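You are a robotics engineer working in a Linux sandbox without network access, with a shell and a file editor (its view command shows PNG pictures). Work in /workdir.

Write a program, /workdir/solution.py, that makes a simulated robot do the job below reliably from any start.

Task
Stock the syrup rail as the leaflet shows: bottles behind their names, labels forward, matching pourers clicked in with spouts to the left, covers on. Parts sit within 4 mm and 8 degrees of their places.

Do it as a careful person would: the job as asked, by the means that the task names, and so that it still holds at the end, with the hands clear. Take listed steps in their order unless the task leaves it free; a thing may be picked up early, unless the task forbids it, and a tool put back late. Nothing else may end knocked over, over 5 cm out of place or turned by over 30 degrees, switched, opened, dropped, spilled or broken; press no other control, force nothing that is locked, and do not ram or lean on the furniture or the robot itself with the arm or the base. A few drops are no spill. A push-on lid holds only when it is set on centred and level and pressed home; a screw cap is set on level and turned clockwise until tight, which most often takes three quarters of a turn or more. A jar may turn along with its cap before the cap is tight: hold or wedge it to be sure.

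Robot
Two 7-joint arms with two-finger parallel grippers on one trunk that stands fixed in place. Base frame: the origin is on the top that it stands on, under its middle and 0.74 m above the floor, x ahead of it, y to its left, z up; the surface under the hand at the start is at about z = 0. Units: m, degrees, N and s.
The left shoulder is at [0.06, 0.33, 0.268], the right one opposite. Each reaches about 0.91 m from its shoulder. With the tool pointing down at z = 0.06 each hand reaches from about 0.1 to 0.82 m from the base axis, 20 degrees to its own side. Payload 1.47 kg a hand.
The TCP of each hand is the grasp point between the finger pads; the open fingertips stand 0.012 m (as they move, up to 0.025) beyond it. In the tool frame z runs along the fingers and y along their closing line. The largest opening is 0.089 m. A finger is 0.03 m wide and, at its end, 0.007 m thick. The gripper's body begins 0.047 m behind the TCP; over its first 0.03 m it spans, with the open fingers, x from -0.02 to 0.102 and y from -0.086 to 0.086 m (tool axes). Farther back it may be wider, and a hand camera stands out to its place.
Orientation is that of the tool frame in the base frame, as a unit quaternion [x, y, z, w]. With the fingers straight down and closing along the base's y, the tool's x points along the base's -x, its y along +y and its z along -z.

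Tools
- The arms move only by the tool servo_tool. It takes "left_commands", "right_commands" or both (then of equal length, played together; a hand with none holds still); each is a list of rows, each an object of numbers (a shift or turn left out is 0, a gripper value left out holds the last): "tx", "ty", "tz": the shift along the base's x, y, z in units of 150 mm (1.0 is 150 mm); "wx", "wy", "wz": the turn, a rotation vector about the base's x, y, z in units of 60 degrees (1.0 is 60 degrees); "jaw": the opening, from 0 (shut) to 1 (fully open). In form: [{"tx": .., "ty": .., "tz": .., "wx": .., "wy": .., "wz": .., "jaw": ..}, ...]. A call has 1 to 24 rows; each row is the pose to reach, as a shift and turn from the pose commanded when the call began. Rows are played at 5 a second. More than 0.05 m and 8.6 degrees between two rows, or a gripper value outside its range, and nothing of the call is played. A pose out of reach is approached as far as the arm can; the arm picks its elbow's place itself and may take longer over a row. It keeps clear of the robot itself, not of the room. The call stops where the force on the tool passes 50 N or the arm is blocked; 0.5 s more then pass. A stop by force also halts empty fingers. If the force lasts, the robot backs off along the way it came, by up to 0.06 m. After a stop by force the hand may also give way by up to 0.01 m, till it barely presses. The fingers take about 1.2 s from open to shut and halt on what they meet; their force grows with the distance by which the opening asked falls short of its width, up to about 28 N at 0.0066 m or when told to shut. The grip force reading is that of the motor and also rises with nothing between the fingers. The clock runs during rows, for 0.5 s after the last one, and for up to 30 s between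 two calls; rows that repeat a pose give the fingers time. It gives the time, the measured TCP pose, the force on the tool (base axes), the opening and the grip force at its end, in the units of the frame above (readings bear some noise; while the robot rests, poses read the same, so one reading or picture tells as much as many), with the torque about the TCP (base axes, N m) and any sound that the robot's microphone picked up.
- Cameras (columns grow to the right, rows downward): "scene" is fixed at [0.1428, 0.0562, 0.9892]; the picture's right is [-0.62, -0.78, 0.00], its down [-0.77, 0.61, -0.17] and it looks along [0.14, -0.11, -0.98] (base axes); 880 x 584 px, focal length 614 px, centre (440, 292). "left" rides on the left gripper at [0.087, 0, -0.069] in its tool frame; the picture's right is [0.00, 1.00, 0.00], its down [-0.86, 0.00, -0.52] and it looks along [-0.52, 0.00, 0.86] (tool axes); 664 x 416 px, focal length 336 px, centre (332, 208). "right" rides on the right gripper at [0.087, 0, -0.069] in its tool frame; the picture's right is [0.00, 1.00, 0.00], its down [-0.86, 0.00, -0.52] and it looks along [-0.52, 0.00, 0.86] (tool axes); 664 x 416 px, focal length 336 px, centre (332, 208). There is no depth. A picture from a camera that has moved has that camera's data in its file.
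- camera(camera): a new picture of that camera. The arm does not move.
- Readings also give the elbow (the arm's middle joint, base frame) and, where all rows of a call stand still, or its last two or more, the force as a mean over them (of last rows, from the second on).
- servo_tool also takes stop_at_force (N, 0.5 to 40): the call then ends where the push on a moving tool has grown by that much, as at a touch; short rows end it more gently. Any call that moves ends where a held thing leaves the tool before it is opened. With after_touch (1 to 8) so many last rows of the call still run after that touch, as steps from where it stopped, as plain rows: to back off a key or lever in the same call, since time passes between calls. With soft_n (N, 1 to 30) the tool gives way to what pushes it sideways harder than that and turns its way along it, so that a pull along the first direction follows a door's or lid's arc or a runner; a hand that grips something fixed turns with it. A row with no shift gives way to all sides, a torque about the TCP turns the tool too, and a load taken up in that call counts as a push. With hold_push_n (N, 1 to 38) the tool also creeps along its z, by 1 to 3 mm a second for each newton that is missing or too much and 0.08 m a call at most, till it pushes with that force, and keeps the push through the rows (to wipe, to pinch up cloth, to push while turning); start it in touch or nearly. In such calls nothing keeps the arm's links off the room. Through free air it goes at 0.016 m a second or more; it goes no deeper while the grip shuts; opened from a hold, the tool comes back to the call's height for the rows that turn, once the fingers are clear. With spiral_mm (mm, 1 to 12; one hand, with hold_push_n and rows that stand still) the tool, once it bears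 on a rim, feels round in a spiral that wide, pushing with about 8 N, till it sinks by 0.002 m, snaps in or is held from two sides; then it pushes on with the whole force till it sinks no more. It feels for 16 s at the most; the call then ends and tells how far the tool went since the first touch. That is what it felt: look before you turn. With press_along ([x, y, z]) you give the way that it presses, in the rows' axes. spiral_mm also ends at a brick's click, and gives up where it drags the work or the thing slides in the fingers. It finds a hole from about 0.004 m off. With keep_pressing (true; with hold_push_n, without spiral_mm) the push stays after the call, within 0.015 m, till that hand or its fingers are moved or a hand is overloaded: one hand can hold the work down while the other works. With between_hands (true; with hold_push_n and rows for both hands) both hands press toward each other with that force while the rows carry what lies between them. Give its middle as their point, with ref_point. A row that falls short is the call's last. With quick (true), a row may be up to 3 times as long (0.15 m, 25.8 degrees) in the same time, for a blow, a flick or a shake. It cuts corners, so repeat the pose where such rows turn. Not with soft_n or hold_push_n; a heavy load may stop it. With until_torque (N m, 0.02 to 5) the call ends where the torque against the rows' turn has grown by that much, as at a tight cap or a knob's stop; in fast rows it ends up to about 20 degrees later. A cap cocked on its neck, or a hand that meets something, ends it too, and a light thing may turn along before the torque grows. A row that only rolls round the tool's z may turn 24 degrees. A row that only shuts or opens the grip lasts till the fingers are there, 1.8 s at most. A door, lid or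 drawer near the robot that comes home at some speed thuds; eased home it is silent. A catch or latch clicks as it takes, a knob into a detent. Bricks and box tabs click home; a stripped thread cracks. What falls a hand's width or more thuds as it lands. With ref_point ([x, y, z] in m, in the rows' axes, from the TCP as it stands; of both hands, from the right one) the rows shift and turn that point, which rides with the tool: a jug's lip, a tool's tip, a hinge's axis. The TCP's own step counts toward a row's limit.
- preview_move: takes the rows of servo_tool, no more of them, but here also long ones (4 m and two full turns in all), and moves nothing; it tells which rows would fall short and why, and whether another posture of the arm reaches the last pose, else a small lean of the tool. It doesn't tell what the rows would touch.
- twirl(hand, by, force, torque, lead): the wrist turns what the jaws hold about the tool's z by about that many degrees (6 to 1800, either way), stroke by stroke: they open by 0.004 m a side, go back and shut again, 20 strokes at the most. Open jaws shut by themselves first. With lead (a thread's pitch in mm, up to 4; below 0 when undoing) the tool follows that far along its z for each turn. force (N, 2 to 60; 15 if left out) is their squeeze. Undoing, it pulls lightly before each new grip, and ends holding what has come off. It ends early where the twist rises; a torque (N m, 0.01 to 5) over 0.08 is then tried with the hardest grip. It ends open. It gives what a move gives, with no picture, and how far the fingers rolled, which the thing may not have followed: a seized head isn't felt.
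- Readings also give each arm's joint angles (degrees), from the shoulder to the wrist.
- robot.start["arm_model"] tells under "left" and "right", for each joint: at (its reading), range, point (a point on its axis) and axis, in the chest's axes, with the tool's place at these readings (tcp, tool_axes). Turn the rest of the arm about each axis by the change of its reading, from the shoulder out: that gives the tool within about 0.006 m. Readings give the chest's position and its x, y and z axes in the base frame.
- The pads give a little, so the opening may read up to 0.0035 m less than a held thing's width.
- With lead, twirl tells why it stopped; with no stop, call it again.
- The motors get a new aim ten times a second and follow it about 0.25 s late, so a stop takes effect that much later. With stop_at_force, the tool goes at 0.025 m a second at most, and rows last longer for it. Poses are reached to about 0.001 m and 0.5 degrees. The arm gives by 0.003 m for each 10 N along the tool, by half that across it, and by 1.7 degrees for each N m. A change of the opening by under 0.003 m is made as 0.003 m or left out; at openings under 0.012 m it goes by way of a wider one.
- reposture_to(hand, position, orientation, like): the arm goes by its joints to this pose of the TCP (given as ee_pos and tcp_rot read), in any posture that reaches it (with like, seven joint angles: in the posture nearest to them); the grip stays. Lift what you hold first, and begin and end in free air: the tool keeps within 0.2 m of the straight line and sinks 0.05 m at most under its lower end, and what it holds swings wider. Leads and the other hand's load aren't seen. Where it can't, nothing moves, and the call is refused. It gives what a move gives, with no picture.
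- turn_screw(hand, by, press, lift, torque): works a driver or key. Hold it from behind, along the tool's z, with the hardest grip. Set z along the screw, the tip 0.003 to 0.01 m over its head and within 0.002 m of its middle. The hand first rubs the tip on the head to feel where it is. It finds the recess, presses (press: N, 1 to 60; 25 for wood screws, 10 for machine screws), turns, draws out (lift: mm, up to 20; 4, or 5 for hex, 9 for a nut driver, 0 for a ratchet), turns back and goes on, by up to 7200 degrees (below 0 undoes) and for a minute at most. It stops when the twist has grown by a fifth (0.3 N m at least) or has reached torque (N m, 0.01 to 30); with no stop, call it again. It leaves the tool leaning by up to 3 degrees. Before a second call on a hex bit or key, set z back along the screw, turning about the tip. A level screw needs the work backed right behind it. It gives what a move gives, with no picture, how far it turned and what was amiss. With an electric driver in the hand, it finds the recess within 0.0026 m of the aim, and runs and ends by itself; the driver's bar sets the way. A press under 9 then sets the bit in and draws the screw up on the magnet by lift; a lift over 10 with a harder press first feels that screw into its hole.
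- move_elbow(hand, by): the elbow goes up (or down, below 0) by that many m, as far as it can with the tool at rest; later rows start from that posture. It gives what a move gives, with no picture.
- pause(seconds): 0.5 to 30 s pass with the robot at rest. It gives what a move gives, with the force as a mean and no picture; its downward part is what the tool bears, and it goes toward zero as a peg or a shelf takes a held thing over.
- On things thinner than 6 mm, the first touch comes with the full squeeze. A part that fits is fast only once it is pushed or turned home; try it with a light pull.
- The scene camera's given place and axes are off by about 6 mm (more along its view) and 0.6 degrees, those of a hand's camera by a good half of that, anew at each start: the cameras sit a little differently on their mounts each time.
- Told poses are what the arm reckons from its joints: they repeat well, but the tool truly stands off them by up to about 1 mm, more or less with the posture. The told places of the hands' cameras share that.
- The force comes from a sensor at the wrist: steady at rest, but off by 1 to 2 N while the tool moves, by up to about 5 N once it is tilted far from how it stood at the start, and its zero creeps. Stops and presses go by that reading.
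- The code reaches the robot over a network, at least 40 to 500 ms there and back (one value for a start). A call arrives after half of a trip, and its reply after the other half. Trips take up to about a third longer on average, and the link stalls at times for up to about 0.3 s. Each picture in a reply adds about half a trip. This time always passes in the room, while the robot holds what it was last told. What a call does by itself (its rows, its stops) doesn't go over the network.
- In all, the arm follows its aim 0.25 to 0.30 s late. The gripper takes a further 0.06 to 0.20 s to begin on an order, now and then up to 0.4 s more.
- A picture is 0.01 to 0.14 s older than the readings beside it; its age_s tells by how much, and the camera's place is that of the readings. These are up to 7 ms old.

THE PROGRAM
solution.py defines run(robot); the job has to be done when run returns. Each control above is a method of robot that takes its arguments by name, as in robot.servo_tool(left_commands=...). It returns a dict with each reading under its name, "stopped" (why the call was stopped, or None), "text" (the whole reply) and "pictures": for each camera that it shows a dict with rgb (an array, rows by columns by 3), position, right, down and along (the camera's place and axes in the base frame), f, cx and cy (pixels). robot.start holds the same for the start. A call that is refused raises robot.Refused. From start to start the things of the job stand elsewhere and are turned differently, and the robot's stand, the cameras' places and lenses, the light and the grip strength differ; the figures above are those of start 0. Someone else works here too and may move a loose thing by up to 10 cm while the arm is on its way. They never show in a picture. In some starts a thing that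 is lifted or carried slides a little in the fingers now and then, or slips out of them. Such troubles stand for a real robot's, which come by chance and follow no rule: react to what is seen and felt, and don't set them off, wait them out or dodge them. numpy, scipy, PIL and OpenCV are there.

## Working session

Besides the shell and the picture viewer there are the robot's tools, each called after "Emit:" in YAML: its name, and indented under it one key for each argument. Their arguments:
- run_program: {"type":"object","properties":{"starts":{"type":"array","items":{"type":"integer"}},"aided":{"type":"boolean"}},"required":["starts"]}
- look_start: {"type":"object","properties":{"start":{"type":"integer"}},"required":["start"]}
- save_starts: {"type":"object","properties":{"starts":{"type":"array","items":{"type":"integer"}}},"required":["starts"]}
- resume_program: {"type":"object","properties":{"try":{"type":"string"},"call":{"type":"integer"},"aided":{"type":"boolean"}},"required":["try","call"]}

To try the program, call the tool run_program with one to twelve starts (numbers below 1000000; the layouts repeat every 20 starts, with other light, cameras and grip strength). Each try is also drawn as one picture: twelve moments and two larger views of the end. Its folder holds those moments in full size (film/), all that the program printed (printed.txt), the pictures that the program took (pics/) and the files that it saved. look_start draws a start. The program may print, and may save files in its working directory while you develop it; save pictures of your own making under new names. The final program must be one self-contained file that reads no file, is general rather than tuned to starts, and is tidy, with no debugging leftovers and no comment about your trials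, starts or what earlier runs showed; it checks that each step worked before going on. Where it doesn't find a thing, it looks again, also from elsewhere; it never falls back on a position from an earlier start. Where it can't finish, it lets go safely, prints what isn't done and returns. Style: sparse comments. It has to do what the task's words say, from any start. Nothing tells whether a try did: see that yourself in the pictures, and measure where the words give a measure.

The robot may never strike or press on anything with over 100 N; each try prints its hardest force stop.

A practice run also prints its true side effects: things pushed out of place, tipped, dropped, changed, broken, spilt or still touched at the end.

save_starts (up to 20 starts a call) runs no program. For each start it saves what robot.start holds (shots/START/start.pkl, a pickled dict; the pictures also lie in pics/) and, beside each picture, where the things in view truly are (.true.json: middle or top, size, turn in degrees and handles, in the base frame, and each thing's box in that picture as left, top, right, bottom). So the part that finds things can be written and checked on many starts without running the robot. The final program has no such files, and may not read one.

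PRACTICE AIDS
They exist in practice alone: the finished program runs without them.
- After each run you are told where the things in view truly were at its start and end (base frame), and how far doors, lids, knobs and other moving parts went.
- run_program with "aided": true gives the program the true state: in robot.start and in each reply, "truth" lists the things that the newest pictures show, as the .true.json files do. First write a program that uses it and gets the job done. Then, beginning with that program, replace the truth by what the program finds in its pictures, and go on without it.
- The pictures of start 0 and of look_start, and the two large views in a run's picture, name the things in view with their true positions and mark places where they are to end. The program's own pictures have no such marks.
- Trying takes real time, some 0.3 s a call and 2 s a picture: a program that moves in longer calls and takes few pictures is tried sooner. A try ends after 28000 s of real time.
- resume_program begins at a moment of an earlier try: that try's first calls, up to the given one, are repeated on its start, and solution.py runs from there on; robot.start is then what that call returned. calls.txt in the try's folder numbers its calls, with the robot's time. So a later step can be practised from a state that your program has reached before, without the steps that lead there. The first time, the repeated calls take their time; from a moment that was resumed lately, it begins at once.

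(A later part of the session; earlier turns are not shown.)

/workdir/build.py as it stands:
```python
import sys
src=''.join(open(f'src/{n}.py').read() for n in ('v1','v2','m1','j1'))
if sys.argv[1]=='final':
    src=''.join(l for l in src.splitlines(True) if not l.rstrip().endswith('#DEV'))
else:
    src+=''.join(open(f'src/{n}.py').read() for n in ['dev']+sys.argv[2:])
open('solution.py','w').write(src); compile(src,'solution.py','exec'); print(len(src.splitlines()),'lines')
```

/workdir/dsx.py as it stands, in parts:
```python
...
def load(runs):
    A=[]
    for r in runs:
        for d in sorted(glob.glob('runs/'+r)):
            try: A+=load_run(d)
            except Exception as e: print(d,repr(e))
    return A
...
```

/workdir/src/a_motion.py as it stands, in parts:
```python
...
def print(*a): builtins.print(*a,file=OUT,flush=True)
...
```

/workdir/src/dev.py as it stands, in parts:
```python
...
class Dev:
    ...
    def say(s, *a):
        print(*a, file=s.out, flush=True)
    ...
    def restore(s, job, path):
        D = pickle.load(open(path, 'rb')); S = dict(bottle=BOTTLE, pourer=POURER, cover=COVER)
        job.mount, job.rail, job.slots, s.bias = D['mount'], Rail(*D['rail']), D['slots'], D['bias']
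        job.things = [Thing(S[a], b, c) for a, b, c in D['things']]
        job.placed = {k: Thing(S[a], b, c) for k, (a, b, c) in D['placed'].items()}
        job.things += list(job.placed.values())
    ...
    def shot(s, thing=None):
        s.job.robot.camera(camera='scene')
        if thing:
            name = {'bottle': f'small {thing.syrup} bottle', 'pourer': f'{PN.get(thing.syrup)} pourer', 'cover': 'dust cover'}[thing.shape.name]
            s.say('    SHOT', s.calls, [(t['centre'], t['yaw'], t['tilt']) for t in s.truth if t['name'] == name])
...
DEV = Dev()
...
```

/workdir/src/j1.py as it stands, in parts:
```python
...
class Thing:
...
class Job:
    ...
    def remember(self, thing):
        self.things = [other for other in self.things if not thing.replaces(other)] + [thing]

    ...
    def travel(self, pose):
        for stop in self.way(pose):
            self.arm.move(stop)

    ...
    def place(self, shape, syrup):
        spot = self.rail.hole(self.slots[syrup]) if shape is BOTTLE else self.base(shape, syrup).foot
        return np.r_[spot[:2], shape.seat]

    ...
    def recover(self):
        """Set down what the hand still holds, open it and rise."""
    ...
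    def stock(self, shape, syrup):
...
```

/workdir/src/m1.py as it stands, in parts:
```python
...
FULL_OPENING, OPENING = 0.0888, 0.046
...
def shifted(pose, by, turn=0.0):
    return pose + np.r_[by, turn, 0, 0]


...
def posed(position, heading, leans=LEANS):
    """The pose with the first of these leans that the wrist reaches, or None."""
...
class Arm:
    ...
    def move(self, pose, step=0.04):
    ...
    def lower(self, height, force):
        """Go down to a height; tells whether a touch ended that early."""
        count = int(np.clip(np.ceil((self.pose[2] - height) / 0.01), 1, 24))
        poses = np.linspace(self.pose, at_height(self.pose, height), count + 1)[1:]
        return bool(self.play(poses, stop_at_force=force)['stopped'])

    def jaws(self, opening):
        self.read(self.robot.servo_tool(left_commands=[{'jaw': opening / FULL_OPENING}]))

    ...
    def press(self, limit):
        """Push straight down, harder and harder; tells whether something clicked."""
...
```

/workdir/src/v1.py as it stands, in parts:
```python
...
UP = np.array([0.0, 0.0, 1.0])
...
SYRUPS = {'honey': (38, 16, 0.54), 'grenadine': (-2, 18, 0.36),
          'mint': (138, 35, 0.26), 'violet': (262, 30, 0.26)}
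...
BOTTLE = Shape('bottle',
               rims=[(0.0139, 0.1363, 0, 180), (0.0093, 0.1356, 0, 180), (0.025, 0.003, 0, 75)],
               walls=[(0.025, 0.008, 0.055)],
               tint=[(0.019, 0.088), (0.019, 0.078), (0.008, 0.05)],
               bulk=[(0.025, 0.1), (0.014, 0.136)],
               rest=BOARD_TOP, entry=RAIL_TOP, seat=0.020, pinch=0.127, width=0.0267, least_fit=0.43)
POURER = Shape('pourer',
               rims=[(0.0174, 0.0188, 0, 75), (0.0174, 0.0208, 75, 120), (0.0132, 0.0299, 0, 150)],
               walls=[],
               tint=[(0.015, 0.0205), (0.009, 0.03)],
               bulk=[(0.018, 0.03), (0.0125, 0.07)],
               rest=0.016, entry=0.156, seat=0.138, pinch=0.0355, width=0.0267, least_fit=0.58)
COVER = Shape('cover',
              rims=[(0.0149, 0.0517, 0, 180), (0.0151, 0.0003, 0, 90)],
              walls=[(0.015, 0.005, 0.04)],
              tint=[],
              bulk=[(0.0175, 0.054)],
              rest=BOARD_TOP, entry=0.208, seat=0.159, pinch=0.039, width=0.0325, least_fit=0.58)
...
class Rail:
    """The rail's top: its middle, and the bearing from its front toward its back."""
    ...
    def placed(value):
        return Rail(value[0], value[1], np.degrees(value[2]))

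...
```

Emit:
run_program:
  starts: [23,25,28,32,36,38,39,29,31,33]
  aided: true

```text
start 23: the program ran to its end; ended at 36 s after 20 calls; force stops 0; side effects: none; picture: runs/019_start23/film.png
truly, at the start (base frame, m): dust cover middle [0.272, -0.301, 0.039], turned -90.0 degrees; small mint bottle middle [0.2, 0.04, 0.08], turned 14.0 degrees; dust cover middle [0.33, -0.365, 0.039], turned -90.0 degrees; small violet bottle middle [0.201, -0.063, 0.08], turned -140.0 degrees; dust cover middle [0.327, -0.293, 0.039], turned 36.0 degrees; yellow pourer middle [0.324, 0.13, 0.051], turned -20.0 degrees; red pourer middle [0.266, 0.13, 0.051], turned 110.0 degrees; green pourer middle [0.382, 0.13, 0.051], turned -150.0 degrees; purple pourer middle [0.208, 0.13, 0.051], turned 40.0 degrees; syrup rail middle [0.35, -0.105, 0.037], turned -90.0 degrees; syrup leaflet middle [0.575, -0.105, 0.133], turned -90.0 degrees; pourer block middle [0.295, 0.13, 0.023], turned -90.0 degrees; black prep board middle [0.305, -0.105, 0.006], turned -90.0 degrees
truly, at the end (base frame, m): small honey bottle middle [0.203, -0.147, 0.08], turned -50.0 degrees; dust cover middle [0.26, -0.365, 0.039], turned -90.0 degrees; small grenadine bottle middle [0.194, -0.232, 0.08], turned -139.0 degrees; dust cover middle [0.272, -0.301, 0.039], turned -90.0 degrees; small mint bottle middle [0.2, 0.04, 0.08], turned 14.0 degrees; dust cover middle [0.33, -0.365, 0.039], turned -90.0 degrees; small violet bottle middle [0.201, -0.063, 0.08], turned -140.0 degrees; dust cover middle [0.327, -0.293, 0.039], turned 36.0 degrees; yellow pourer middle [0.324, 0.13, 0.051], turned -20.0 degrees; red pourer middle [0.266, 0.13, 0.051], turned 110.0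 degrees; green pourer middle [0.382, 0.13, 0.051], turned -150.0 degrees; purple pourer middle [0.208, 0.13, 0.051], turned 40.0 degrees; syrup rail middle [0.35, -0.105, 0.037], turned -90.0 degrees; black prep board middle [0.305, -0.105, 0.006], turned -90.0 degrees; syrup leaflet middle [0.575, -0.105, 0.133], turned -90.0 degrees; pourer block middle [0.295, 0.13, 0.023], turned -90.0 degrees

start 25: the program ran to its end; ended at 33 s after 20 calls; force stops 0; side effects: none; picture: runs/019_start25/film.png
truly, at the start (base frame, m): small honey bottle middle [0.203, -0.147, 0.08], turned -50.0 degrees; dust cover middle [0.26, -0.365, 0.039], turned -90.0 degrees; small grenadine bottle middle [0.211, -0.23, 0.08], turned -115.0 degrees; dust cover middle [0.285, -0.304, 0.039], turned 164.0 degrees; small mint bottle middle [0.211, 0.02, 0.08], turned -75.0 degrees; dust cover middle [0.33, -0.365, 0.039], turned -90.0 degrees; small violet bottle middle [0.201, -0.063, 0.08], turned -140.0 degrees; dust cover middle [0.356, -0.305, 0.039], turned 120.0 degrees; yellow pourer middle [0.324, 0.13, 0.051], turned -20.0 degrees; red pourer middle [0.266, 0.13, 0.051], turned 110.0 degrees; green pourer middle [0.382, 0.13, 0.051], turned -150.0 degrees; purple pourer middle [0.208, 0.13, 0.051], turned 40.0 degrees; syrup leaflet middle [0.575, -0.105, 0.133], turned -90.0 degrees; syrup rail middle [0.35, -0.105, 0.037], turned -90.0 degrees; pourer block middle [0.295, 0.13, 0.023], turned -90.0 degrees; black prep board middle [0.305, -0.105, 0.006], turned -90.0 degrees
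truly, at the end (base frame, m): small honey bottle middle [0.203, -0.147, 0.08], turned -50.0 degrees; dust cover middle [0.26, -0.365, 0.039], turned -90.0 degrees; small grenadine bottle middle [0.211, -0.23, 0.08], turned -115.0 degrees; dust cover middle [0.285, -0.304, 0.039], turned 164.0 degrees; small mint bottle middle [0.211, 0.02, 0.08], turned -75.0 degrees; dust cover middle [0.33, -0.365, 0.039], turned -90.0 degrees; small violet bottle middle [0.201, -0.063, 0.08], turned -140.0 degrees; dust cover middle [0.356, -0.305, 0.039], turned 120.0 degrees; yellow pourer middle [0.324, 0.13, 0.051], turned -20.0 degrees; red pourer middle [0.266, 0.13, 0.051], turned 110.0 degrees; green pourer middle [0.382, 0.13, 0.051], turned -150.0 degrees; purple pourer middle [0.208, 0.13, 0.051], turned 40.0 degrees; syrup rail middle [0.35, -0.105, 0.037], turned -90.0 degrees; black prep board middle [0.305, -0.105, 0.006], turned -90.0 degrees; syrup leaflet middle [0.575, -0.105, 0.133], turned -90.0 degrees; pourer block middle [0.295, 0.13, 0.023], turned -90.0 degrees

start 28: the program ran to its end; ended at 35 s after 20 calls; force stops 0; side effects: none; picture: runs/019_start28/film.png
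truly, at the start (base frame, m): small honey bottle middle [0.203, -0.147, 0.08], turned -50.0 degrees; dust cover middle [0.26, -0.365, 0.039], turned -90.0 degrees; small grenadine bottle middle [0.192, -0.235, 0.08], turned 142.0 degrees; dust cover middle [0.272, -0.301, 0.039], turned -90.0 degrees; small mint bottle middle [0.211, 0.02, 0.08], turned -75.0 degrees; dust cover middle [0.33, -0.365, 0.039], turned -90.0 degrees; small violet bottle middle [0.201, -0.063, 0.08], turned -140.0 degrees; dust cover middle [0.356, -0.305, 0.039], turned 163.0 degrees; yellow pourer middle [0.324, 0.13, 0.051], turned -20.0 degrees; red pourer middle [0.266, 0.13, 0.051], turned 110.0 degrees; green pourer middle [0.382, 0.13, 0.051], turned -150.0 degrees; purple pourer middle [0.208, 0.13, 0.051], turned 40.0 degrees; syrup leaflet middle [0.575, -0.105, 0.133], turned -90.0 degrees; syrup rail middle [0.35, -0.105, 0.037], turned -90.0 degrees; pourer block middle [0.295, 0.13, 0.023], turned -90.0 degrees; black prep board middle [0.305, -0.105, 0.006], turned -90.0 degrees
truly, at the end (base frame, m): small honey bottle middle [0.203, -0.147, 0.08], turned -50.0 degrees; dust cover middle [0.26, -0.365, 0.039], turned -90.0 degrees; small grenadine bottle middle [0.192, -0.235, 0.08], turned 142.0 degrees; dust cover middle [0.272, -0.301, 0.039], turned -90.0 degrees; small mint bottle middle [0.211, 0.02, 0.08], turned -75.0 degrees; dust cover middle [0.33, -0.365, 0.039], turned -90.0 degrees; small violet bottle middle [0.201, -0.063, 0.08], turned -140.0 degrees; dust cover middle [0.356, -0.305, 0.039], turned 163.0 degrees; yellow pourer middle [0.324, 0.13, 0.051], turned -20.0 degrees; red pourer middle [0.266, 0.13, 0.051], turned 110.0 degrees; green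 pourer middle [0.382, 0.13, 0.051], turned -150.0 degrees; purple pourer middle [0.208, 0.13, 0.051], turned 40.0 degrees; syrup rail middle [0.35, -0.105, 0.037], turned -90.0 degrees; black prep board middle [0.305, -0.105, 0.006], turned -90.0 degrees; syrup leaflet middle [0.575, -0.105, 0.133], turned -90.0 degrees; pourer block middle [0.295, 0.13, 0.023], turned -90.0 degrees

start 32: the program ran to its end; ended at 37 s after 20 calls; force stops 0; side effects: none; picture: runs/019_start32/film.png
truly, at the start (base frame, m): small honey bottle middle [0.203, -0.147, 0.08], turned -50.0 degrees; dust cover middle [0.26, -0.365, 0.039], turned -90.0 degrees; small grenadine bottle middle [0.211, -0.23, 0.08], turned -115.0 degrees; dust cover middle [0.272, -0.301, 0.039], turned -90.0 degrees; small mint bottle middle [0.211, 0.02, 0.08], turned -75.0 degrees; dust cover middle [0.33, -0.365, 0.039], turned -90.0 degrees; small violet bottle middle [0.201, -0.063, 0.08], turned -140.0 degrees; dust cover middle [0.342, -0.301, 0.039], turned -90.0 degrees; yellow pourer middle [0.324, 0.13, 0.051], turned -20.0 degrees; red pourer middle [0.266, 0.13, 0.051], turned 110.0 degrees; green pourer middle [0.382, 0.13, 0.051], turned -150.0 degrees; purple pourer middle [0.208, 0.13, 0.051], turned 40.0 degrees; pourer block middle [0.295, 0.13, 0.023], turned -90.0 degrees; syrup rail middle [0.35, -0.105, 0.037], turned -90.0 degrees; syrup leaflet middle [0.575, -0.105, 0.133], turned -90.0 degrees; black prep board middle [0.305, -0.105, 0.006], turned -90.0 degrees
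truly, at the end (base frame, m): small honey bottle middle [0.203, -0.147, 0.08], turned -50.0 degrees; dust cover middle [0.26, -0.365, 0.039], turned -90.0 degrees; small grenadine bottle middle [0.211, -0.23, 0.08], turned -115.0 degrees; dust cover middle [0.272, -0.301, 0.039], turned -90.0 degrees; small mint bottle middle [0.211, 0.02, 0.08], turned -75.0 degrees; dust cover middle [0.33, -0.365, 0.039], turned -90.0 degrees; small violet bottle middle [0.201, -0.063, 0.08], turned -140.0 degrees; dust cover middle [0.342, -0.301, 0.039], turned -90.0 degrees; yellow pourer middle [0.324, 0.13, 0.051], turned -20.0 degrees; red pourer middle [0.266, 0.13, 0.051], turned 110.0 degrees; green pourer middle [0.382, 0.13, 0.051], turned -150.0 degrees; purple pourer middle [0.208, 0.13, 0.051], turned 40.0 degrees; syrup rail middle [0.35, -0.105, 0.037], turned -90.0 degrees; black prep board middle [0.305, -0.105, 0.006], turned -90.0 degrees; syrup leaflet middle [0.575, -0.105, 0.133], turned -90.0 degrees; pourer block middle [0.295, 0.13, 0.023], turned -90.0 degrees

start 36: the program ran to its end; ended at 34 s after 20 calls; force stops 0; side effects: none; picture: runs/019_start36/film.png
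truly, at the start (base frame, m): small honey bottle middle [0.203, -0.147, 0.08], turned -50.0 degrees; dust cover middle [0.26, -0.365, 0.039], turned -90.0 degrees; small grenadine bottle middle [0.211, -0.23, 0.08], turned -115.0 degrees; dust cover middle [0.272, -0.301, 0.039], turned -90.0 degrees; small mint bottle middle [0.211, 0.02, 0.08], turned -75.0 degrees; dust cover middle [0.33, -0.365, 0.039], turned -90.0 degrees; small violet bottle middle [0.201, -0.063, 0.08], turned -140.0 degrees; dust cover middle [0.342, -0.301, 0.039], turned -90.0 degrees; yellow pourer middle [0.324, 0.13, 0.051], turned -20.0 degrees; red pourer middle [0.266, 0.13, 0.051], turned 110.0 degrees; green pourer middle [0.382, 0.13, 0.051], turned -150.0 degrees; purple pourer middle [0.208, 0.13, 0.051], turned 40.0 degrees; pourer block middle [0.295, 0.13, 0.023], turned -90.0 degrees; syrup rail middle [0.35, -0.105, 0.037], turned -90.0 degrees; syrup leaflet middle [0.575, -0.105, 0.133], turned -90.0 degrees; black prep board middle [0.305, -0.105, 0.006], turned -90.0 degrees
truly, at the end (base frame, m): small honey bottle middle [0.203, -0.147, 0.08], turned -50.0 degrees; dust cover middle [0.26, -0.365, 0.039], turned -90.0 degrees; small grenadine bottle middle [0.211, -0.23, 0.08], turned -115.0 degrees; dust cover middle [0.272, -0.301, 0.039], turned -90.0 degrees; small mint bottle middle [0.211, 0.02, 0.08], turned -75.0 degrees; dust cover middle [0.33, -0.365, 0.039], turned -90.0 degrees; small violet bottle middle [0.201, -0.063, 0.08], turned -140.0 degrees; dust cover middle [0.342, -0.301, 0.039], turned -90.0 degrees; yellow pourer middle [0.324, 0.13, 0.051], turned -20.0 degrees; red pourer middle [0.266, 0.13, 0.051], turned 110.0 degrees; green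 pourer middle [0.382, 0.13, 0.051], turned -150.0 degrees; purple pourer middle [0.208, 0.13, 0.051], turned 40.0 degrees; syrup rail middle [0.35, -0.105, 0.037], turned -90.0 degrees; black prep board middle [0.305, -0.105, 0.006], turned -90.0 degrees; syrup leaflet middle [0.575, -0.105, 0.133], turned -90.0 degrees; pourer block middle [0.295, 0.13, 0.023], turned -90.0 degrees

start 38: the program ran to its end; ended at 38 s after 20 calls; force stops 0; side effects: none; picture: runs/019_start38/film.png
truly, at the start (base frame, m): small honey bottle middle [0.203, -0.147, 0.08], turned -50.0 degrees; dust cover middle [0.26, -0.365, 0.039], turned -90.0 degrees; small grenadine bottle middle [0.211, -0.23, 0.08], turned -115.0 degrees; dust cover middle [0.272, -0.301, 0.039], turned -90.0 degrees; small mint bottle middle [0.211, 0.02, 0.08], turned -75.0 degrees; dust cover middle [0.33, -0.365, 0.039], turned -90.0 degrees; small violet bottle middle [0.201, -0.063, 0.08], turned -140.0 degrees; dust cover middle [0.342, -0.301, 0.039], turned -90.0 degrees; yellow pourer middle [0.324, 0.13, 0.051], turned -20.0 degrees; red pourer middle [0.266, 0.13, 0.051], turned 110.0 degrees; green pourer middle [0.382, 0.13, 0.051], turned -150.0 degrees; purple pourer middle [0.208, 0.13, 0.051], turned 40.0 degrees; syrup leaflet middle [0.575, -0.105, 0.133], turned -90.0 degrees; syrup rail middle [0.35, -0.105, 0.037], turned -90.0 degrees; black prep board middle [0.305, -0.105, 0.006], turned -90.0 degrees; pourer block middle [0.295, 0.13, 0.023], turned -90.0 degrees
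truly, at the end (base frame, m): small honey bottle middle [0.203, -0.147, 0.08], turned -50.0 degrees; dust cover middle [0.26, -0.365, 0.039], turned -90.0 degrees; small grenadine bottle middle [0.211, -0.23, 0.08], turned -115.0 degrees; dust cover middle [0.272, -0.301, 0.039], turned -90.0 degrees; small mint bottle middle [0.211, 0.02, 0.08], turned -75.0 degrees; dust cover middle [0.33, -0.365, 0.039], turned -90.0 degrees; small violet bottle middle [0.201, -0.063, 0.08], turned -140.0 degrees; dust cover middle [0.342, -0.301, 0.039], turned -90.0 degrees; yellow pourer middle [0.324, 0.13, 0.051], turned -20.0 degrees; red pourer middle [0.266, 0.13, 0.051], turned 110.0 degrees; green pourer middle [0.382, 0.13, 0.051], turned -150.0 degrees; purple pourer middle [0.208, 0.13, 0.051], turned 40.0 degrees; syrup rail middle [0.35, -0.105, 0.037], turned -90.0 degrees; black prep board middle [0.305, -0.105, 0.006], turned -90.0 degrees; syrup leaflet middle [0.575, -0.105, 0.133], turned -90.0 degrees; pourer block middle [0.295, 0.13, 0.023], turned -90.0 degrees

start 39: the program ran to its end; ended at 40 s after 20 calls; force stops 0; side effects: none; picture: runs/019_start39/film.png
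truly, at the start (base frame, m): small honey bottle middle [0.203, -0.147, 0.08], turned -50.0 degrees; dust cover middle [0.26, -0.365, 0.039], turned -90.0 degrees; small grenadine bottle middle [0.211, -0.23, 0.08], turned -115.0 degrees; dust cover middle [0.272, -0.301, 0.039], turned -90.0 degrees; small mint bottle middle [0.211, 0.02, 0.08], turned -75.0 degrees; dust cover middle [0.33, -0.365, 0.039], turned -90.0 degrees; small violet bottle middle [0.201, -0.063, 0.08], turned -140.0 degrees; dust cover middle [0.342, -0.301, 0.039], turned -90.0 degrees; yellow pourer middle [0.324, 0.13, 0.051], turned -20.0 degrees; red pourer middle [0.266, 0.13, 0.051], turned 110.0 degrees; green pourer middle [0.382, 0.13, 0.051], turned -150.0 degrees; purple pourer middle [0.208, 0.13, 0.051], turned 40.0 degrees; syrup rail middle [0.35, -0.105, 0.037], turned -90.0 degrees; pourer block middle [0.295, 0.13, 0.023], turned -90.0 degrees; syrup leaflet middle [0.575, -0.105, 0.133], turned -90.0 degrees; black prep board middle [0.305, -0.105, 0.006], turned -90.0 degrees
truly, at the end (base frame, m): small honey bottle middle [0.203, -0.147, 0.08], turned -50.0 degrees; dust cover middle [0.26, -0.365, 0.039], turned -90.0 degrees; small grenadine bottle middle [0.211, -0.23, 0.08], turned -115.0 degrees; dust cover middle [0.272, -0.301, 0.039], turned -90.0 degrees; small mint bottle middle [0.211, 0.02, 0.08], turned -75.0 degrees; dust cover middle [0.33, -0.365, 0.039], turned -90.0 degrees; small violet bottle middle [0.201, -0.063, 0.08], turned -140.0 degrees; dust cover middle [0.342, -0.301, 0.039], turned -90.0 degrees; yellow pourer middle [0.324, 0.13, 0.051], turned -20.0 degrees; red pourer middle [0.266, 0.13, 0.051], turned 110.0 degrees; green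 pourer middle [0.382, 0.13, 0.051], turned -150.0 degrees; purple pourer middle [0.208, 0.13, 0.051], turned 40.0 degrees; syrup rail middle [0.35, -0.105, 0.037], turned -90.0 degrees; black prep board middle [0.305, -0.105, 0.006], turned -90.0 degrees; syrup leaflet middle [0.575, -0.105, 0.133], turned -90.0 degrees; pourer block middle [0.295, 0.13, 0.023], turned -90.0 degrees

start 29: the program ran to its end; ended at 37 s after 20 calls; force stops 0; side effects: none; picture: runs/019_start29/film.png
truly, at the start (base frame, m): small honey bottle middle [0.203, -0.147, 0.08], turned -50.0 degrees; dust cover middle [0.26, -0.365, 0.039], turned -90.0 degrees; small grenadine bottle middle [0.222, -0.233, 0.08], turned -177.0 degrees; dust cover middle [0.272, -0.301, 0.039], turned -90.0 degrees; small mint bottle middle [0.211, 0.02, 0.08], turned -75.0 degrees; dust cover middle [0.33, -0.365, 0.039], turned -90.0 degrees; small violet bottle middle [0.201, -0.063, 0.08], turned -140.0 degrees; dust cover middle [0.342, -0.301, 0.039], turned -90.0 degrees; yellow pourer middle [0.324, 0.13, 0.051], turned -20.0 degrees; red pourer middle [0.266, 0.13, 0.051], turned 110.0 degrees; green pourer middle [0.382, 0.13, 0.051], turned -150.0 degrees; purple pourer middle [0.208, 0.13, 0.051], turned 40.0 degrees; syrup leaflet middle [0.575, -0.105, 0.133], turned -90.0 degrees; syrup rail middle [0.35, -0.105, 0.037], turned -90.0 degrees; pourer block middle [0.295, 0.13, 0.023], turned -90.0 degrees; black prep board middle [0.305, -0.105, 0.006], turned -90.0 degrees
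truly, at the end (base frame, m): small honey bottle middle [0.203, -0.147, 0.08], turned -50.0 degrees; dust cover middle [0.26, -0.365, 0.039], turned -90.0 degrees; small grenadine bottle middle [0.222, -0.233, 0.08], turned -177.0 degrees; dust cover middle [0.272, -0.301, 0.039], turned -90.0 degrees; small mint bottle middle [0.211, 0.02, 0.08], turned -75.0 degrees; dust cover middle [0.33, -0.365, 0.039], turned -90.0 degrees; small violet bottle middle [0.201, -0.063, 0.08], turned -140.0 degrees; dust cover middle [0.342, -0.301, 0.039], turned -90.0 degrees; yellow pourer middle [0.324, 0.13, 0.051], turned -20.0 degrees; red pourer middle [0.266, 0.13, 0.051], turned 110.0 degrees; green pourer middle [0.382, 0.13, 0.051], turned -150.0 degrees; purple pourer middle [0.208, 0.13, 0.051], turned 40.0 degrees; syrup rail middle [0.35, -0.105, 0.037], turned -90.0 degrees; black prep board middle [0.305, -0.105, 0.006], turned -90.0 degrees; syrup leaflet middle [0.575, -0.105, 0.133], turned -90.0 degrees; pourer block middle [0.295, 0.13, 0.023], turned -90.0 degrees

start 31: the program ran to its end; ended at 36 s after 20 calls; force stops 0; side effects: none; picture: runs/019_start31/film.png
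truly, at the start (base frame, m): small honey bottle middle [0.203, -0.147, 0.08], turned -50.0 degrees; dust cover middle [0.271, -0.375, 0.039], turned -179.0 degrees; small grenadine bottle middle [0.211, -0.23, 0.08], turned -115.0 degrees; dust cover middle [0.255, -0.315, 0.039], turned -25.0 degrees; small mint bottle middle [0.211, 0.02, 0.08], turned -75.0 degrees; dust cover middle [0.33, -0.365, 0.039], turned -90.0 degrees; small violet bottle middle [0.201, -0.063, 0.08], turned -140.0 degrees; dust cover middle [0.342, -0.301, 0.039], turned -90.0 degrees; yellow pourer middle [0.324, 0.13, 0.051], turned -20.0 degrees; red pourer middle [0.266, 0.13, 0.051], turned 110.0 degrees; green pourer middle [0.382, 0.13, 0.051], turned -150.0 degrees; purple pourer middle [0.208, 0.13, 0.051], turned 40.0 degrees; pourer block middle [0.295, 0.13, 0.023], turned -90.0 degrees; syrup rail middle [0.35, -0.105, 0.037], turned -90.0 degrees; black prep board middle [0.305, -0.105, 0.006], turned -90.0 degrees; syrup leaflet middle [0.575, -0.105, 0.133], turned -90.0 degrees
truly, at the end (base frame, m): small honey bottle middle [0.203, -0.147, 0.08], turned -50.0 degrees; dust cover middle [0.271, -0.375, 0.039], turned -179.0 degrees; small grenadine bottle middle [0.211, -0.23, 0.08], turned -115.0 degrees; dust cover middle [0.255, -0.315, 0.039], turned -25.0 degrees; small mint bottle middle [0.211, 0.02, 0.08], turned -75.0 degrees; dust cover middle [0.33, -0.365, 0.039], turned -90.0 degrees; small violet bottle middle [0.201, -0.063, 0.08], turned -140.0 degrees; dust cover middle [0.342, -0.301, 0.039], turned -90.0 degrees; yellow pourer middle [0.324, 0.13, 0.051], turned -20.0 degrees; red pourer middle [0.266, 0.13, 0.051], turned 110.0 degrees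; green pourer middle [0.382, 0.13, 0.051], turned -150.0 degrees; purple pourer middle [0.208, 0.13, 0.051], turned 40.0 degrees; syrup rail middle [0.35, -0.105, 0.037], turned -90.0 degrees; black prep board middle [0.305, -0.105, 0.006], turned -90.0 degrees; syrup leaflet middle [0.575, -0.105, 0.133], turned -90.0 degrees; pourer block middle [0.295, 0.13, 0.023], turned -90.0 degrees

start 33: the program ran to its end; ended at 34 s after 20 calls; force stops 0; side effects: none; picture: runs/019_start33/film.png
truly, at the start (base frame, m): small honey bottle middle [0.203, -0.147, 0.08], turned -50.0 degrees; dust cover middle [0.26, -0.365, 0.039], turned -90.0 degrees; small grenadine bottle middle [0.211, -0.23, 0.08], turned -115.0 degrees; dust cover middle [0.272, -0.301, 0.039], turned -90.0 degrees; small mint bottle middle [0.211, 0.02, 0.08], turned -75.0 degrees; dust cover middle [0.33, -0.365, 0.039], turned -90.0 degrees; small violet bottle middle [0.201, -0.063, 0.08], turned -140.0 degrees; dust cover middle [0.342, -0.301, 0.039], turned -90.0 degrees; yellow pourer middle [0.324, 0.13, 0.051], turned -20.0 degrees; red pourer middle [0.266, 0.13, 0.051], turned 110.0 degrees; green pourer middle [0.382, 0.13, 0.051], turned -150.0 degrees; purple pourer middle [0.208, 0.13, 0.051], turned 40.0 degrees; syrup leaflet middle [0.575, -0.105, 0.133], turned -90.0 degrees; syrup rail middle [0.35, -0.105, 0.037], turned -90.0 degrees; black prep board middle [0.305, -0.105, 0.006], turned -90.0 degrees; pourer block middle [0.295, 0.13, 0.023], turned -90.0 degrees
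truly, at the end (base frame, m): small honey bottle middle [0.203, -0.147, 0.08], turned -50.0 degrees; dust cover middle [0.26, -0.365, 0.039], turned -90.0 degrees; small grenadine bottle middle [0.211, -0.23, 0.08], turned -115.0 degrees; dust cover middle [0.272, -0.301, 0.039], turned -90.0 degrees; small mint bottle middle [0.211, 0.02, 0.08], turned -75.0 degrees; dust cover middle [0.33, -0.365, 0.039], turned -90.0 degrees; small violet bottle middle [0.201, -0.063, 0.08], turned -140.0 degrees; dust cover middle [0.342, -0.301, 0.039], turned -90.0 degrees; yellow pourer middle [0.324, 0.13, 0.051], turned -20.0 degrees; red pourer middle [0.266, 0.13, 0.051], turned 110.0 degrees; green pourer middle [0.382, 0.13, 0.051], turned -150.0 degrees; purple pourer middle [0.208, 0.13, 0.051], turned 40.0 degrees; syrup rail middle [0.35, -0.105, 0.037], turned -90.0 degrees; black prep board middle [0.305, -0.105, 0.006], turned -90.0 degrees; syrup leaflet middle [0.575, -0.105, 0.133], turned -90.0 degrees; pourer block middle [0.295, 0.13, 0.023], turned -90.0 degrees
```

```bash
cd /workdir && grep -H "^calib\|^slots\|STOP\|Trace" runs/019*/log.txt | cut -c1-200; grep -H "== pourer honey\|== cover honey" runs/017*/log.txt; grep -h -A14 "SETBACK" runs/016*/log.txt runs/017*/log.txt | grep -i -B1 -A6 "pourer" | head -60
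```

```text
runs/019_start23/log.txt:calib [ 0.304  3.419 -0.918] [ 0.189 -0.106 -0.009] bias [-0.713 -0.532  0.   ] turn 0.03 [0.98, 0.98, 0.97, 0.97] 30.8
runs/019_start23/log.txt:slots {'honey': np.int64(0), 'grenadine': np.int64(1), 'mint': np.int64(2), 'violet': np.int64(3)} 10
runs/019_start25/log.txt:calib [1.688 0.374 7.303] [-0.135 -0.241  0.155] bias [-0.219  0.61   0.   ] turn 0.01 [0.98, 0.97, 0.98, 0.98] 28.0
runs/019_start25/log.txt:slots {'honey': np.int64(0), 'grenadine': np.int64(1), 'mint': np.int64(2), 'violet': np.int64(3)} 11
runs/019_start28/log.txt:calib [-5.107  4.42  -5.825] [-0.207  0.74  -0.498] bias [0.504 1.458 0.   ] turn 0.76 [0.97, 0.98, 0.99, 0.98] 30.3
runs/019_start28/log.txt:slots {'honey': np.int64(0), 'grenadine': np.int64(1), 'mint': np.int64(2), 'violet': np.int64(3)} 10
runs/019_start29/log.txt:calib [-3.366  2.961 -1.788] [-0.274 -0.082  0.013] bias [0.143 0.679 0.   ] turn 0.12 [0.97, 0.97, 0.97, 0.97] 31.8
runs/019_start29/log.txt:slots {'honey': np.int64(0), 'grenadine': np.int64(1), 'mint': np.int64(2), 'violet': np.int64(3)} 10
runs/019_start31/log.txt:calib [-2.97   2.659  3.976] [-0.065  0.353 -0.324] bias [ 0.827 -0.553  0.   ] turn 0.46 [0.97, 0.97, 1.01, 0.97] 30.6
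runs/019_start31/log.txt:slots {'honey': np.int64(0), 'grenadine': np.int64(1), 'mint': np.int64(2), 'violet': np.int64(3)} 11
runs/019_start32/log.txt:calib [ 2.627  1.812 -2.91 ] [-0.029  0.408 -0.408] bias [ 0.056 -0.121  0.   ] turn 0.21 [0.97, 0.97, 0.97, 0.97] 31.6
runs/019_start32/log.txt:slots {'honey': np.int64(0), 'grenadine': np.int64(1), 'mint': np.int64(2), 'violet': np.int64(3)} 12
runs/019_start33/log.txt:calib [2.97  0.781 2.32 ] [ 0.002  0.09  -0.066] bias [0.977 1.335 0.   ] turn 0.47 [0.96, 0.97, 0.97, 0.97] 28.9
runs/019_start33/log.txt:slots {'honey': np.int64(0), 'grenadine': np.int64(1), 'mint': np.int64(2), 'violet': np.int64(3)} 11
runs/019_start36/log.txt:calib [ 4.222 -0.51   7.394] [ 0.127 -0.002 -0.331] bias [0.313 0.288 0.   ] turn 0.22 [0.97, 0.98, 0.98, 0.98] 29.4
runs/019_start36/log.txt:slots {'honey': np.int64(0), 'grenadine': np.int64(1), 'mint': np.int64(2), 'violet': np.int64(3)} 11
runs/019_start38/log.txt:calib [0.669 0.944 2.839] [-0.216 -0.164  0.199] bias [0.204 0.175 0.   ] turn 0.01 [0.96, 0.97, 1.0, 0.97] 32.7
runs/019_start38/log.txt:slots {'honey': np.int64(0), 'grenadine': np.int64(1), 'mint': np.int64(2), 'violet': np.int64(3)} 11
runs/019_start39/log.txt:calib [ 5.551  2.217 -3.606] [-0.22   0.03  -0.155] bias [ 0.013 -0.592  0.   ] turn -0.02 [0.97, 0.97, 0.97, 0.97] 33.8
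runs/019_start39/log.txt:slots {'honey': np.int64(0), 'grenadine': np.int64(1), 'mint': np.int64(2), 'violet': np.int64(3)} 11
runs/017_start101/log.txt:== pourer honey 274.9 call 161
runs/017_start101/log.txt:== cover honey 707.8 call 416
runs/017_start102/log.txt:== pourer honey 248.3 call 165
runs/017_start102/log.txt:== cover honey 614.4 call 419
runs/017_start110/log.txt:== pourer honey 207.9 call 150
runs/017_start110/log.txt:== cover honey 522.5 call 388
runs/017_start112/log.txt:== pourer honey 249.2 call 150
runs/017_start112/log.txt:== cover honey 629.9 call 397
runs/017_start113/log.txt:== pourer honey 239.4 call 177
runs/017_start113/log.txt:== cover honey 560.3 call 419
FINAL dust cover -1 106 [0.159, 0.213] yaw 18 tilt 0
FINAL yellow pourer -1 106 [0.138, 0.208] yaw 0 tilt 0
FINAL red pourer 1 34 [0.138, 0.208] yaw 1 tilt 0
--
SETBACK stopped in row 7 (left hand): the held thing left the tool; the commanded pose is now the measured one width 0.0 [  0.292  -0.069   0.205 -63.343  -0.      0.   ]
    SHOT 37 [([0.257, -0.111, 0.08], -108.0, 0)]
    SHOT 41 [([0.257, -0.111, 0.08], -108.0, 0)]
    observe  #11 c44 h-125 l0 fit 0.23 [355.852  11.226  24.157] err [ 98.7 122.6  12.2] tilt 0
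  survey ['honey 0.79 e0', 'grenadine 0.77 e0', 'mint 0.59 e1', 'violet 0.46 e1']
--
--
SETBACK the pourer slipped out of the fingers width 0.008 [ 0.349 -0.211  0.27  -1.652  0.     0.   ]
    SHOT 357 [([0.349, -0.213, 0.249], 35.0, 13)]
    SHOT 367 [([0.2, -0.106, 0.047], -34.0, 0)]
  survey []
  survey ['violet 0.92 e3']
    observe  #79 c376 h-3 l0 fit 0.96 [ 200.834 -106.044   12.26 ] err [ 0.3 -0.1  0.3] tilt 0
    observe  #80 c379 h-112 l0 fit 0.95 [ 200.131 -106.123   10.626] err [-0.4 -0.2 -1.4] tilt 0
--
FINAL dust cover -8 -196 [0.012, 0.066] yaw 0 tilt 0
FINAL yellow pourer -26 235 [0.016, 0.086] yaw 70 tilt 0
FINAL red pourer -84 235 [0.016, 0.086] yaw -160 tilt 0
FINAL green pourer 32 235 [0.016, 0.086] yaw -60 tilt 0
FINAL purple pourer -142 235 [0.016, 0.086] yaw 130 tilt 0
```

```bash
cd /workdir && grep -l "pourer slipped" runs/*/log.txt; for f in $(grep -l "pourer slipped" runs/*/log.txt); do echo $f; grep -B8 -A3 "pourer slipped" $f | cut -c1-200; ls $(dirname $f) | tr '\n' ' '; done
```

```text
runs/015_start4/log.txt
runs/016_start105/log.txt
runs/015_start4/log.txt
  survey ['mint 0.85 e0', 'violet 0.89 e1']
    observe  #57 c268 h-73 l0 fit 0.92 [431.869 130.995  16.103] err [ 0.2 -0.   0.1] tilt 0
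    observe  #58 c271 h12 l0 fit 0.95 [431.716 130.819  16.825] err [ 0.  -0.2  0.8] tilt 0
    spout by 59.6 true 60.0 err -0.4
    choose [  0.432   0.131   0.117 -70.952   0.      0.   ] wish -71 room 31 []
    around   #59 c275 h-71 l0 fit 0.88 [432.196 130.824  16.822] err [ 0.5 -0.2  0.8] tilt 0
    choose [  0.399  -0.14    0.218 -36.383   0.      0.   ] wish -11 room 14 []
    route None 0.27
SETBACK the pourer slipped out of the fingers
      ! 283 servo_tool ['heard: thud']
    observe  #61 c287 h-125 l0 fit 0.41 [ 397.07  -143.104  134.718] err [ 74.4  71.9 122.7] tilt 0
    observe  #62 c290 h-205 l0 fit 0.39 [ 396.021 -138.707  131.866] err [ 73.4  76.3 119.9] tilt 0
calls.txt film film.png log.pkl log.txt pics printed.txt solution.py runs/016_start105/log.txt
  survey ['violet 0.89 e0']
    observe  #70 c344 h-98 l0 fit 0.90 [208.108 129.412  15.94 ] err [-0.5 -0.6 -0.1] tilt 0
    observe  #71 c347 h-14 l0 fit 0.92 [208.292 130.191  14.226] err [-0.3  0.2 -1.8] tilt 0
    spout by -128.8 true -130.0 err 1.2
    choose [0.208 0.13  0.114 6.771 0.    0.   ] wish 7 room 84 []
    around   #72 c351 h7 l0 fit 0.86 [207.959 130.627  14.227] err [-0.6  0.6 -1.8] tilt 0
    choose [   0.349   -0.211    0.218 -122.03     0.       0.   ] wish -122 room 27 []
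    route [array([ 0.349, -0.211])] 0.23450000000000001
SETBACK the pourer slipped out of the fingers width 0.008 [ 0.349 -0.211  0.27  -1.652  0.     0.   ]
    SHOT 357 [([0.349, -0.213, 0.249], 35.0, 13)]
    SHOT 367 [([0.2, -0.106, 0.047], -34.0, 0)]
  survey []
calls.txt film film.png log.pkl log.txt pics printed.txt solution.py 
```

```bash
cd /workdir && grep "^calib\|FINAL rail\|^rail" runs/016_start105/log.txt; sed -n 350,360p runs/016_start105/calls.txt | cut -c1-150
cat > src/x_hang.py <<'E'


def from_truth(robot, job, folder):
    D = pickle.load(open(f'/workdir/runs/{folder}/log.pkl', 'rb'))
    job.mount, DEV.bias = D['mount']['left'], D['bias']['left']
    robot.camera(camera='scene')
    T = list(DEV.truth)
    rail = [t for e in D['log'] for t in e['truth'] if t['name'] == 'syrup rail'][0]
    job.rail = Rail(*(np.array(rail['centre'][:2]) + DEV.bias[:2]), 0)
    job.slots = dict(zip(SYRUPS, range(4)))
    return D


def _run(robot):
    job = Job(robot)
    from_truth(robot, job, '016_start105')
    for s in SYRUPS:
        t = Thing(BOTTLE, s, job.place(BOTTLE, s)); job.remember(t); job.placed['bottle', s] = t
    for s in list(SYRUPS)[:3]:
        t = Thing(POURER, s, job.place(POURER, s)); job.remember(t); job.placed['pourer', s] = t
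    for x, y in ((.26, -.365), (.272, -.301), (.33, -.365), (.342, -.301)):
        job.remember(Thing(COVER, None, np.array([x, y, .012])))
    job.held = Thing(POURER, 'violet', np.array([.208, .13, .016])); job.remember(job.held)
    job.origin = np.array([.208, .13, .0515, 6.8, 0, 0])
    held = job.held
    DEV.shot(held)
    job.recover()
    DEV.shot(held)
    job.stock(POURER, 'violet')
E
python3 build.py dev x_hang
```

```text
rail [ 0.35  -0.105  0.062] -0.18844273609359888 0.9693880968997136
calib [ 0.1   -1.07   1.814] [-0.06   0.145 -0.252] bias [0.578 0.037 0.   ] turn 0.05 [0.97, 0.97, 0.97, 0.97] 34.8
FINAL rail [0.35, -0.105, 0.037] -90.0 time 934.5 calls 553
350 594.3 s servo_tool
351 594.7 s camera
352 596.7 s servo_tool
353 598.1 s servo_tool
354 598.6 s preview_move
355 601.8 s servo_tool
356 606.2 s servo_tool
357 606.6 s camera
358 608.1 s servo_tool
359 611.4 s servo_tool
360 614.6 s servo_tool
1162 lines
```

Emit:
resume_program:
  try: "016_start105"
  call: 356
  aided: true

```text
start 105: the program ran to its end; ended at 717 s after 71 calls; force stops 0; side effects: none; picture: runs/020_start105/film.png
truly, at the start (base frame, m): small honey bottle middle [0.203, -0.147, 0.08], turned -50.0 degrees; dust cover middle [0.26, -0.365, 0.039], turned -90.0 degrees; small grenadine bottle middle [0.211, -0.23, 0.08], turned -115.0 degrees; dust cover middle [0.285, -0.304, 0.039], turned 164.0 degrees; small mint bottle middle [0.211, 0.02, 0.08], turned -75.0 degrees; dust cover middle [0.33, -0.365, 0.039], turned -90.0 degrees; small violet bottle middle [0.201, -0.063, 0.08], turned -140.0 degrees; dust cover middle [0.356, -0.305, 0.039], turned 120.0 degrees; yellow pourer middle [0.324, 0.13, 0.051], turned -20.0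 degrees; red pourer middle [0.266, 0.13, 0.051], turned 110.0 degrees; green pourer middle [0.382, 0.13, 0.051], turned -150.0 degrees; purple pourer middle [0.208, 0.13, 0.051], turned 40.0 degrees; syrup leaflet middle [0.575, -0.105, 0.133], turned -90.0 degrees; syrup rail middle [0.35, -0.105, 0.037], turned -90.0 degrees; pourer block middle [0.295, 0.13, 0.023], turned -90.0 degrees; black prep board middle [0.305, -0.105, 0.006], turned -90.0 degrees
truly, at the end (base frame, m): small honey bottle middle [0.351, 0.001, 0.088], turned -89.0 degrees; dust cover middle [0.26, -0.365, 0.039], turned -90.0 degrees; small grenadine bottle middle [0.351, -0.071, 0.088], turned -90.0 degrees; dust cover middle [0.285, -0.304, 0.039], turned 164.0 degrees; small mint bottle middle [0.35, -0.14, 0.088], turned -92.0 degrees; dust cover middle [0.33, -0.365, 0.039], turned -90.0 degrees; small violet bottle middle [0.35, -0.211, 0.088], turned -90.0 degrees; dust cover middle [0.356, -0.305, 0.039], turned 120.0 degrees; red pourer middle [0.351, -0.071, 0.173], turned -91.0 degrees; green pourer middle [0.35, -0.14, 0.173], turned -94.0 degrees; purple pourer middle [0.35, -0.211, 0.173], turned -92.0 degrees; syrup rail middle [0.35, -0.105, 0.037], turned -90.0 degrees; black prep board middle [0.305, -0.105, 0.006], turned -90.0 degrees; syrup leaflet middle [0.575, -0.105, 0.133], turned -90.0 degrees; pourer block middle [0.295, 0.13, 0.023], turned -90.0 degrees
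```

```bash
cd /workdir && cut -c1-200 runs/020_start105/log.txt
```

```text
    SHOT 2 [([0.349, -0.213, 0.248], 35.0, 13)]
    hanging  #3 c6 h-70 l0 fit 0.56 [ 209.321 -105.191   50.2  ] err [-4.3  0.8  1.2] tilt 12
    sway 13.705520743731599
    SHOT 8 [([0.218, -0.104, 0.088], -33.0, 2)]
    SHOT 12 [([0.218, -0.102, 0.047], -33.0, 0)]
== pourer violet 626.0 call 12
  survey ['violet 0.88 e2']
    observe  #7 c18 h-115 l0 fit 0.94 [ 218.831 -102.665   11.309] err [ 0.3 -0.7 -0.7] tilt 0
    observe  #8 c21 h-30 l0 fit 0.95 [ 218.978 -102.325   10.675] err [ 0.4 -0.4 -1.3] tilt 0
    spout by -57.2 true -57.0 err -0.2
    choose [  0.219  -0.102   0.111 -37.186   0.      0.   ] wish -37 room 17 []
    around   #9 c25 h-37 l0 fit 0.91 [ 219.424 -102.226   10.677] err [ 0.8 -0.3 -1.3] tilt 0
    choose [  0.351  -0.21    0.216 -94.337   0.      0.   ] wish -94 room 39 []
    route [ 0.351 -0.21 ] 0.24
    held     #10 c33 h-94 l0 fit 0.56 [ 351.082 -209.888  180.701] err [ 0.5  0.1 -1.3] tilt 1
    slide est [0.516 0.086 0.001] true [ 0.628 -0.411  1.3  ] tilt 1
    target [-0.861 -1.822] 0.68 shift [-1.365 -1.897]
    down True 0.0 1.0 0.0268
    observe  #11 c40 h-125 l0 fit 0.89 [ 348.945 -212.157  139.898] err [-0.6 -1.2  0.9] tilt 0
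    observe  #12 c43 h-205 l0 fit 0.83 [ 349.649 -211.148  137.562] err [ 0.1 -0.2 -1.4] tilt 0
    spout by 0.8 true 1.0 err -0.2
    label2 by -1.0 true -1.0 err 0.0
    choose [  0.35   -0.211   0.238 -90.      0.      0.   ] wish -90 room 10 []
    around   #13 c47 h-90 l0 fit 0.81 [ 349.531 -211.369  137.563] err [-0.  -0.4 -1.4] tilt 0
    press 11 29.4 [ 0.218 -0.221 -1.297] snap
    observe  #14 c66 h-125 l0 fit 0.89 [ 349.69  -212.066  138.661] err [-0.9 -1.1  0.7] tilt 0
    observe  #15 c69 h-205 l0 fit 0.84 [ 350.319 -211.004  136.344] err [-0.3 -0.  -1.7] tilt 0
    spout by 1.4 true 2.0 err -0.6
    label2 by -1.0 true 0.0 err -1.0
FINAL rail [0.35, -0.105, 0.037] -90.0 time 714.3 calls 71
FINAL small honey bottle 1 106 [0.02, 0.156] yaw 1 tilt 0
FINAL dust cover -90 -260 [0.012, 0.066] yaw 0 tilt 0
FINAL small grenadine bottle 1 34 [0.02, 0.156] yaw 0 tilt 0
FINAL dust cover -65 -199 [0.012, 0.066] yaw -106 tilt 0
FINAL small mint bottle 0 -35 [0.02, 0.156] yaw -2 tilt 0
FINAL dust cover -20 -260 [0.012, 0.066] yaw 0 tilt 0
FINAL small violet bottle 0 -106 [0.02, 0.156] yaw 0 tilt 0
FINAL dust cover 6 -200 [0.012, 0.066] yaw -150 tilt 0
FINAL red pourer 1 34 [0.138, 0.208] yaw -1 tilt 0
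FINAL green pourer 0 -35 [0.138, 0.208] yaw -4 tilt 0
FINAL purple pourer 0 -106 [0.138, 0.208] yaw -2 tilt 0
```

```bash
cd /workdir && cat shots/0/pics/*scene*.true.json | python3 -c "
import json,sys
d=json.load(sys.stdin)
print(type(d), list(d.keys()) if isinstance(d,dict) else len(d))
L=d if isinstance(d,list) else d.get('things')
for t in L:
    if 'cover' in t['name'] or 'rail' in t['name'] or 'yellow' in t['name']: print(t)
" | cut -c1-700
cat > src/x_cov.py <<'E'


def _run(robot):
    job = Job(robot)
    DEV.restore(job, '/workdir/runs/017_start110/state_cover_honey.pkl')
    job.stock(COVER, 'honey')
    arm = job.arm
    place = job.placed['cover', 'honey'].foot
    job.travel(posed(place + 0.09 * UP, -90))
    arm.jaws(0)
    DEV.say('lower', arm.lower(place[2] + 0.054 + 0.005, 3), arm.position, arm.push)
    DEV.shot(job.placed['cover', 'honey'])
    arm.press(44)
    DEV.shot(job.placed['cover', 'honey'])
    arm.move(shifted(arm.pose, 0.04 * UP))
    arm.jaws(OPENING)
    DEV.shot(job.placed['cover', 'honey'])
E
python3 build.py dev x_cov
```

```text
<class 'dict'> ['time_s', 'things']
{'name': 'dust cover', 'centre': [0.31, -0.315, 0.039], 'size': [0.035, 0.035, 0.054], 'yaw': -90.0, 'tilt': 0, 'foot_top_z': [0.012, 0.066], 'box': [550, 162, 577, 193]}
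{'name': 'dust cover', 'centre': [0.322, -0.251, 0.039], 'size': [0.035, 0.035, 0.054], 'yaw': -90.0, 'tilt': 0, 'foot_top_z': [0.012, 0.066], 'box': [515, 180, 540, 210]}
{'name': 'dust cover', 'centre': [0.369, -0.332, 0.039], 'size': [0.035, 0.035, 0.054], 'yaw': -142.0, 'tilt': 0, 'foot_top_z': [0.012, 0.066], 'box': [535, 128, 561, 160]}
{'name': 'dust cover', 'centre': [0.392, -0.251, 0.039], 'size': [0.035, 0.035, 0.054], 'yaw': -90.0, 'tilt': 0, 'foot_top_z': [0.012, 0.066], 'box': [488, 147, 512, 178]}
{'name': 'yellow pourer', 'centre': [0.374, 0.18, 0.051], 'size': [0.035, 0.035, 0.07], 'yaw': -20.0, 'tilt': 0, 'foot_top_z': [0.016, 0.086], 'box': [278, 324, 302, 346]}
{'name': 'syrup rail', 'centre': [0.4, -0.055, 0.037], 'size': [0.292, 0.068, 0.05], 'yaw': -90.0, 'tilt': 0, 'foot_top_z': [0.012, 0.062], 'box': [311, 155, 487, 306]}
1150 lines
```

Emit:
resume_program:
  try: "017_start110"
  call: 388
  aided: true

```text
start 110: the program ran to its end; ended at 584 s after 55 calls; force stops 0; side effects: none; picture: runs/021_start110/film.png
truly, at the start (base frame, m): small honey bottle middle [0.203, -0.147, 0.08], turned -50.0 degrees; dust cover middle [0.274, -0.373, 0.039], turned 139.0 degrees; small grenadine bottle middle [0.211, -0.23, 0.08], turned -115.0 degrees; dust cover middle [0.289, -0.301, 0.039], turned 165.0 degrees; small mint bottle middle [0.211, 0.02, 0.08], turned -75.0 degrees; dust cover middle [0.33, -0.365, 0.039], turned -90.0 degrees; small violet bottle middle [0.201, -0.063, 0.08], turned -140.0 degrees; dust cover middle [0.342, -0.301, 0.039], turned -90.0 degrees; yellow pourer middle [0.324, 0.13, 0.051], turned -20.0 degrees; red pourer middle [0.266, 0.13, 0.051], turned 110.0 degrees; green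 pourer middle [0.382, 0.13, 0.051], turned -150.0 degrees; purple pourer middle [0.208, 0.13, 0.051], turned 40.0 degrees; syrup leaflet middle [0.575, -0.105, 0.133], turned -90.0 degrees; syrup rail middle [0.35, -0.105, 0.037], turned -90.0 degrees; pourer block middle [0.295, 0.13, 0.023], turned -90.0 degrees; black prep board middle [0.305, -0.105, 0.006], turned -90.0 degrees
truly, at the end (base frame, m): small honey bottle middle [0.349, -0.001, 0.088], turned -88.0 degrees; dust cover middle [0.274, -0.373, 0.039], turned 139.0 degrees; small grenadine bottle middle [0.349, -0.071, 0.088], turned -90.0 degrees; dust cover middle [0.289, -0.301, 0.039], turned 165.0 degrees; small mint bottle middle [0.349, -0.14, 0.088], turned -91.0 degrees; dust cover middle [0.33, -0.365, 0.039], turned -90.0 degrees; small violet bottle middle [0.349, -0.21, 0.088], turned -91.0 degrees; dust cover middle [0.349, -0.001, 0.186], turned -73.0 degrees; yellow pourer middle [0.349, -0.001, 0.173], turned -89.0 degrees; red pourer middle [0.349, -0.071, 0.173], turned -89.0 degrees; green pourer middle [0.349, -0.14, 0.173], turned -90.0 degrees; purple pourer middle [0.349, -0.21, 0.173], turned -89.0 degrees; syrup rail middle [0.35, -0.105, 0.037], turned -90.0 degrees; pourer block middle [0.295, 0.13, 0.023], turned -90.0 degrees; black prep board middle [0.305, -0.105, 0.006], turned -90.0 degrees; syrup leaflet middle [0.575, -0.105, 0.133], turned -90.0 degrees
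```

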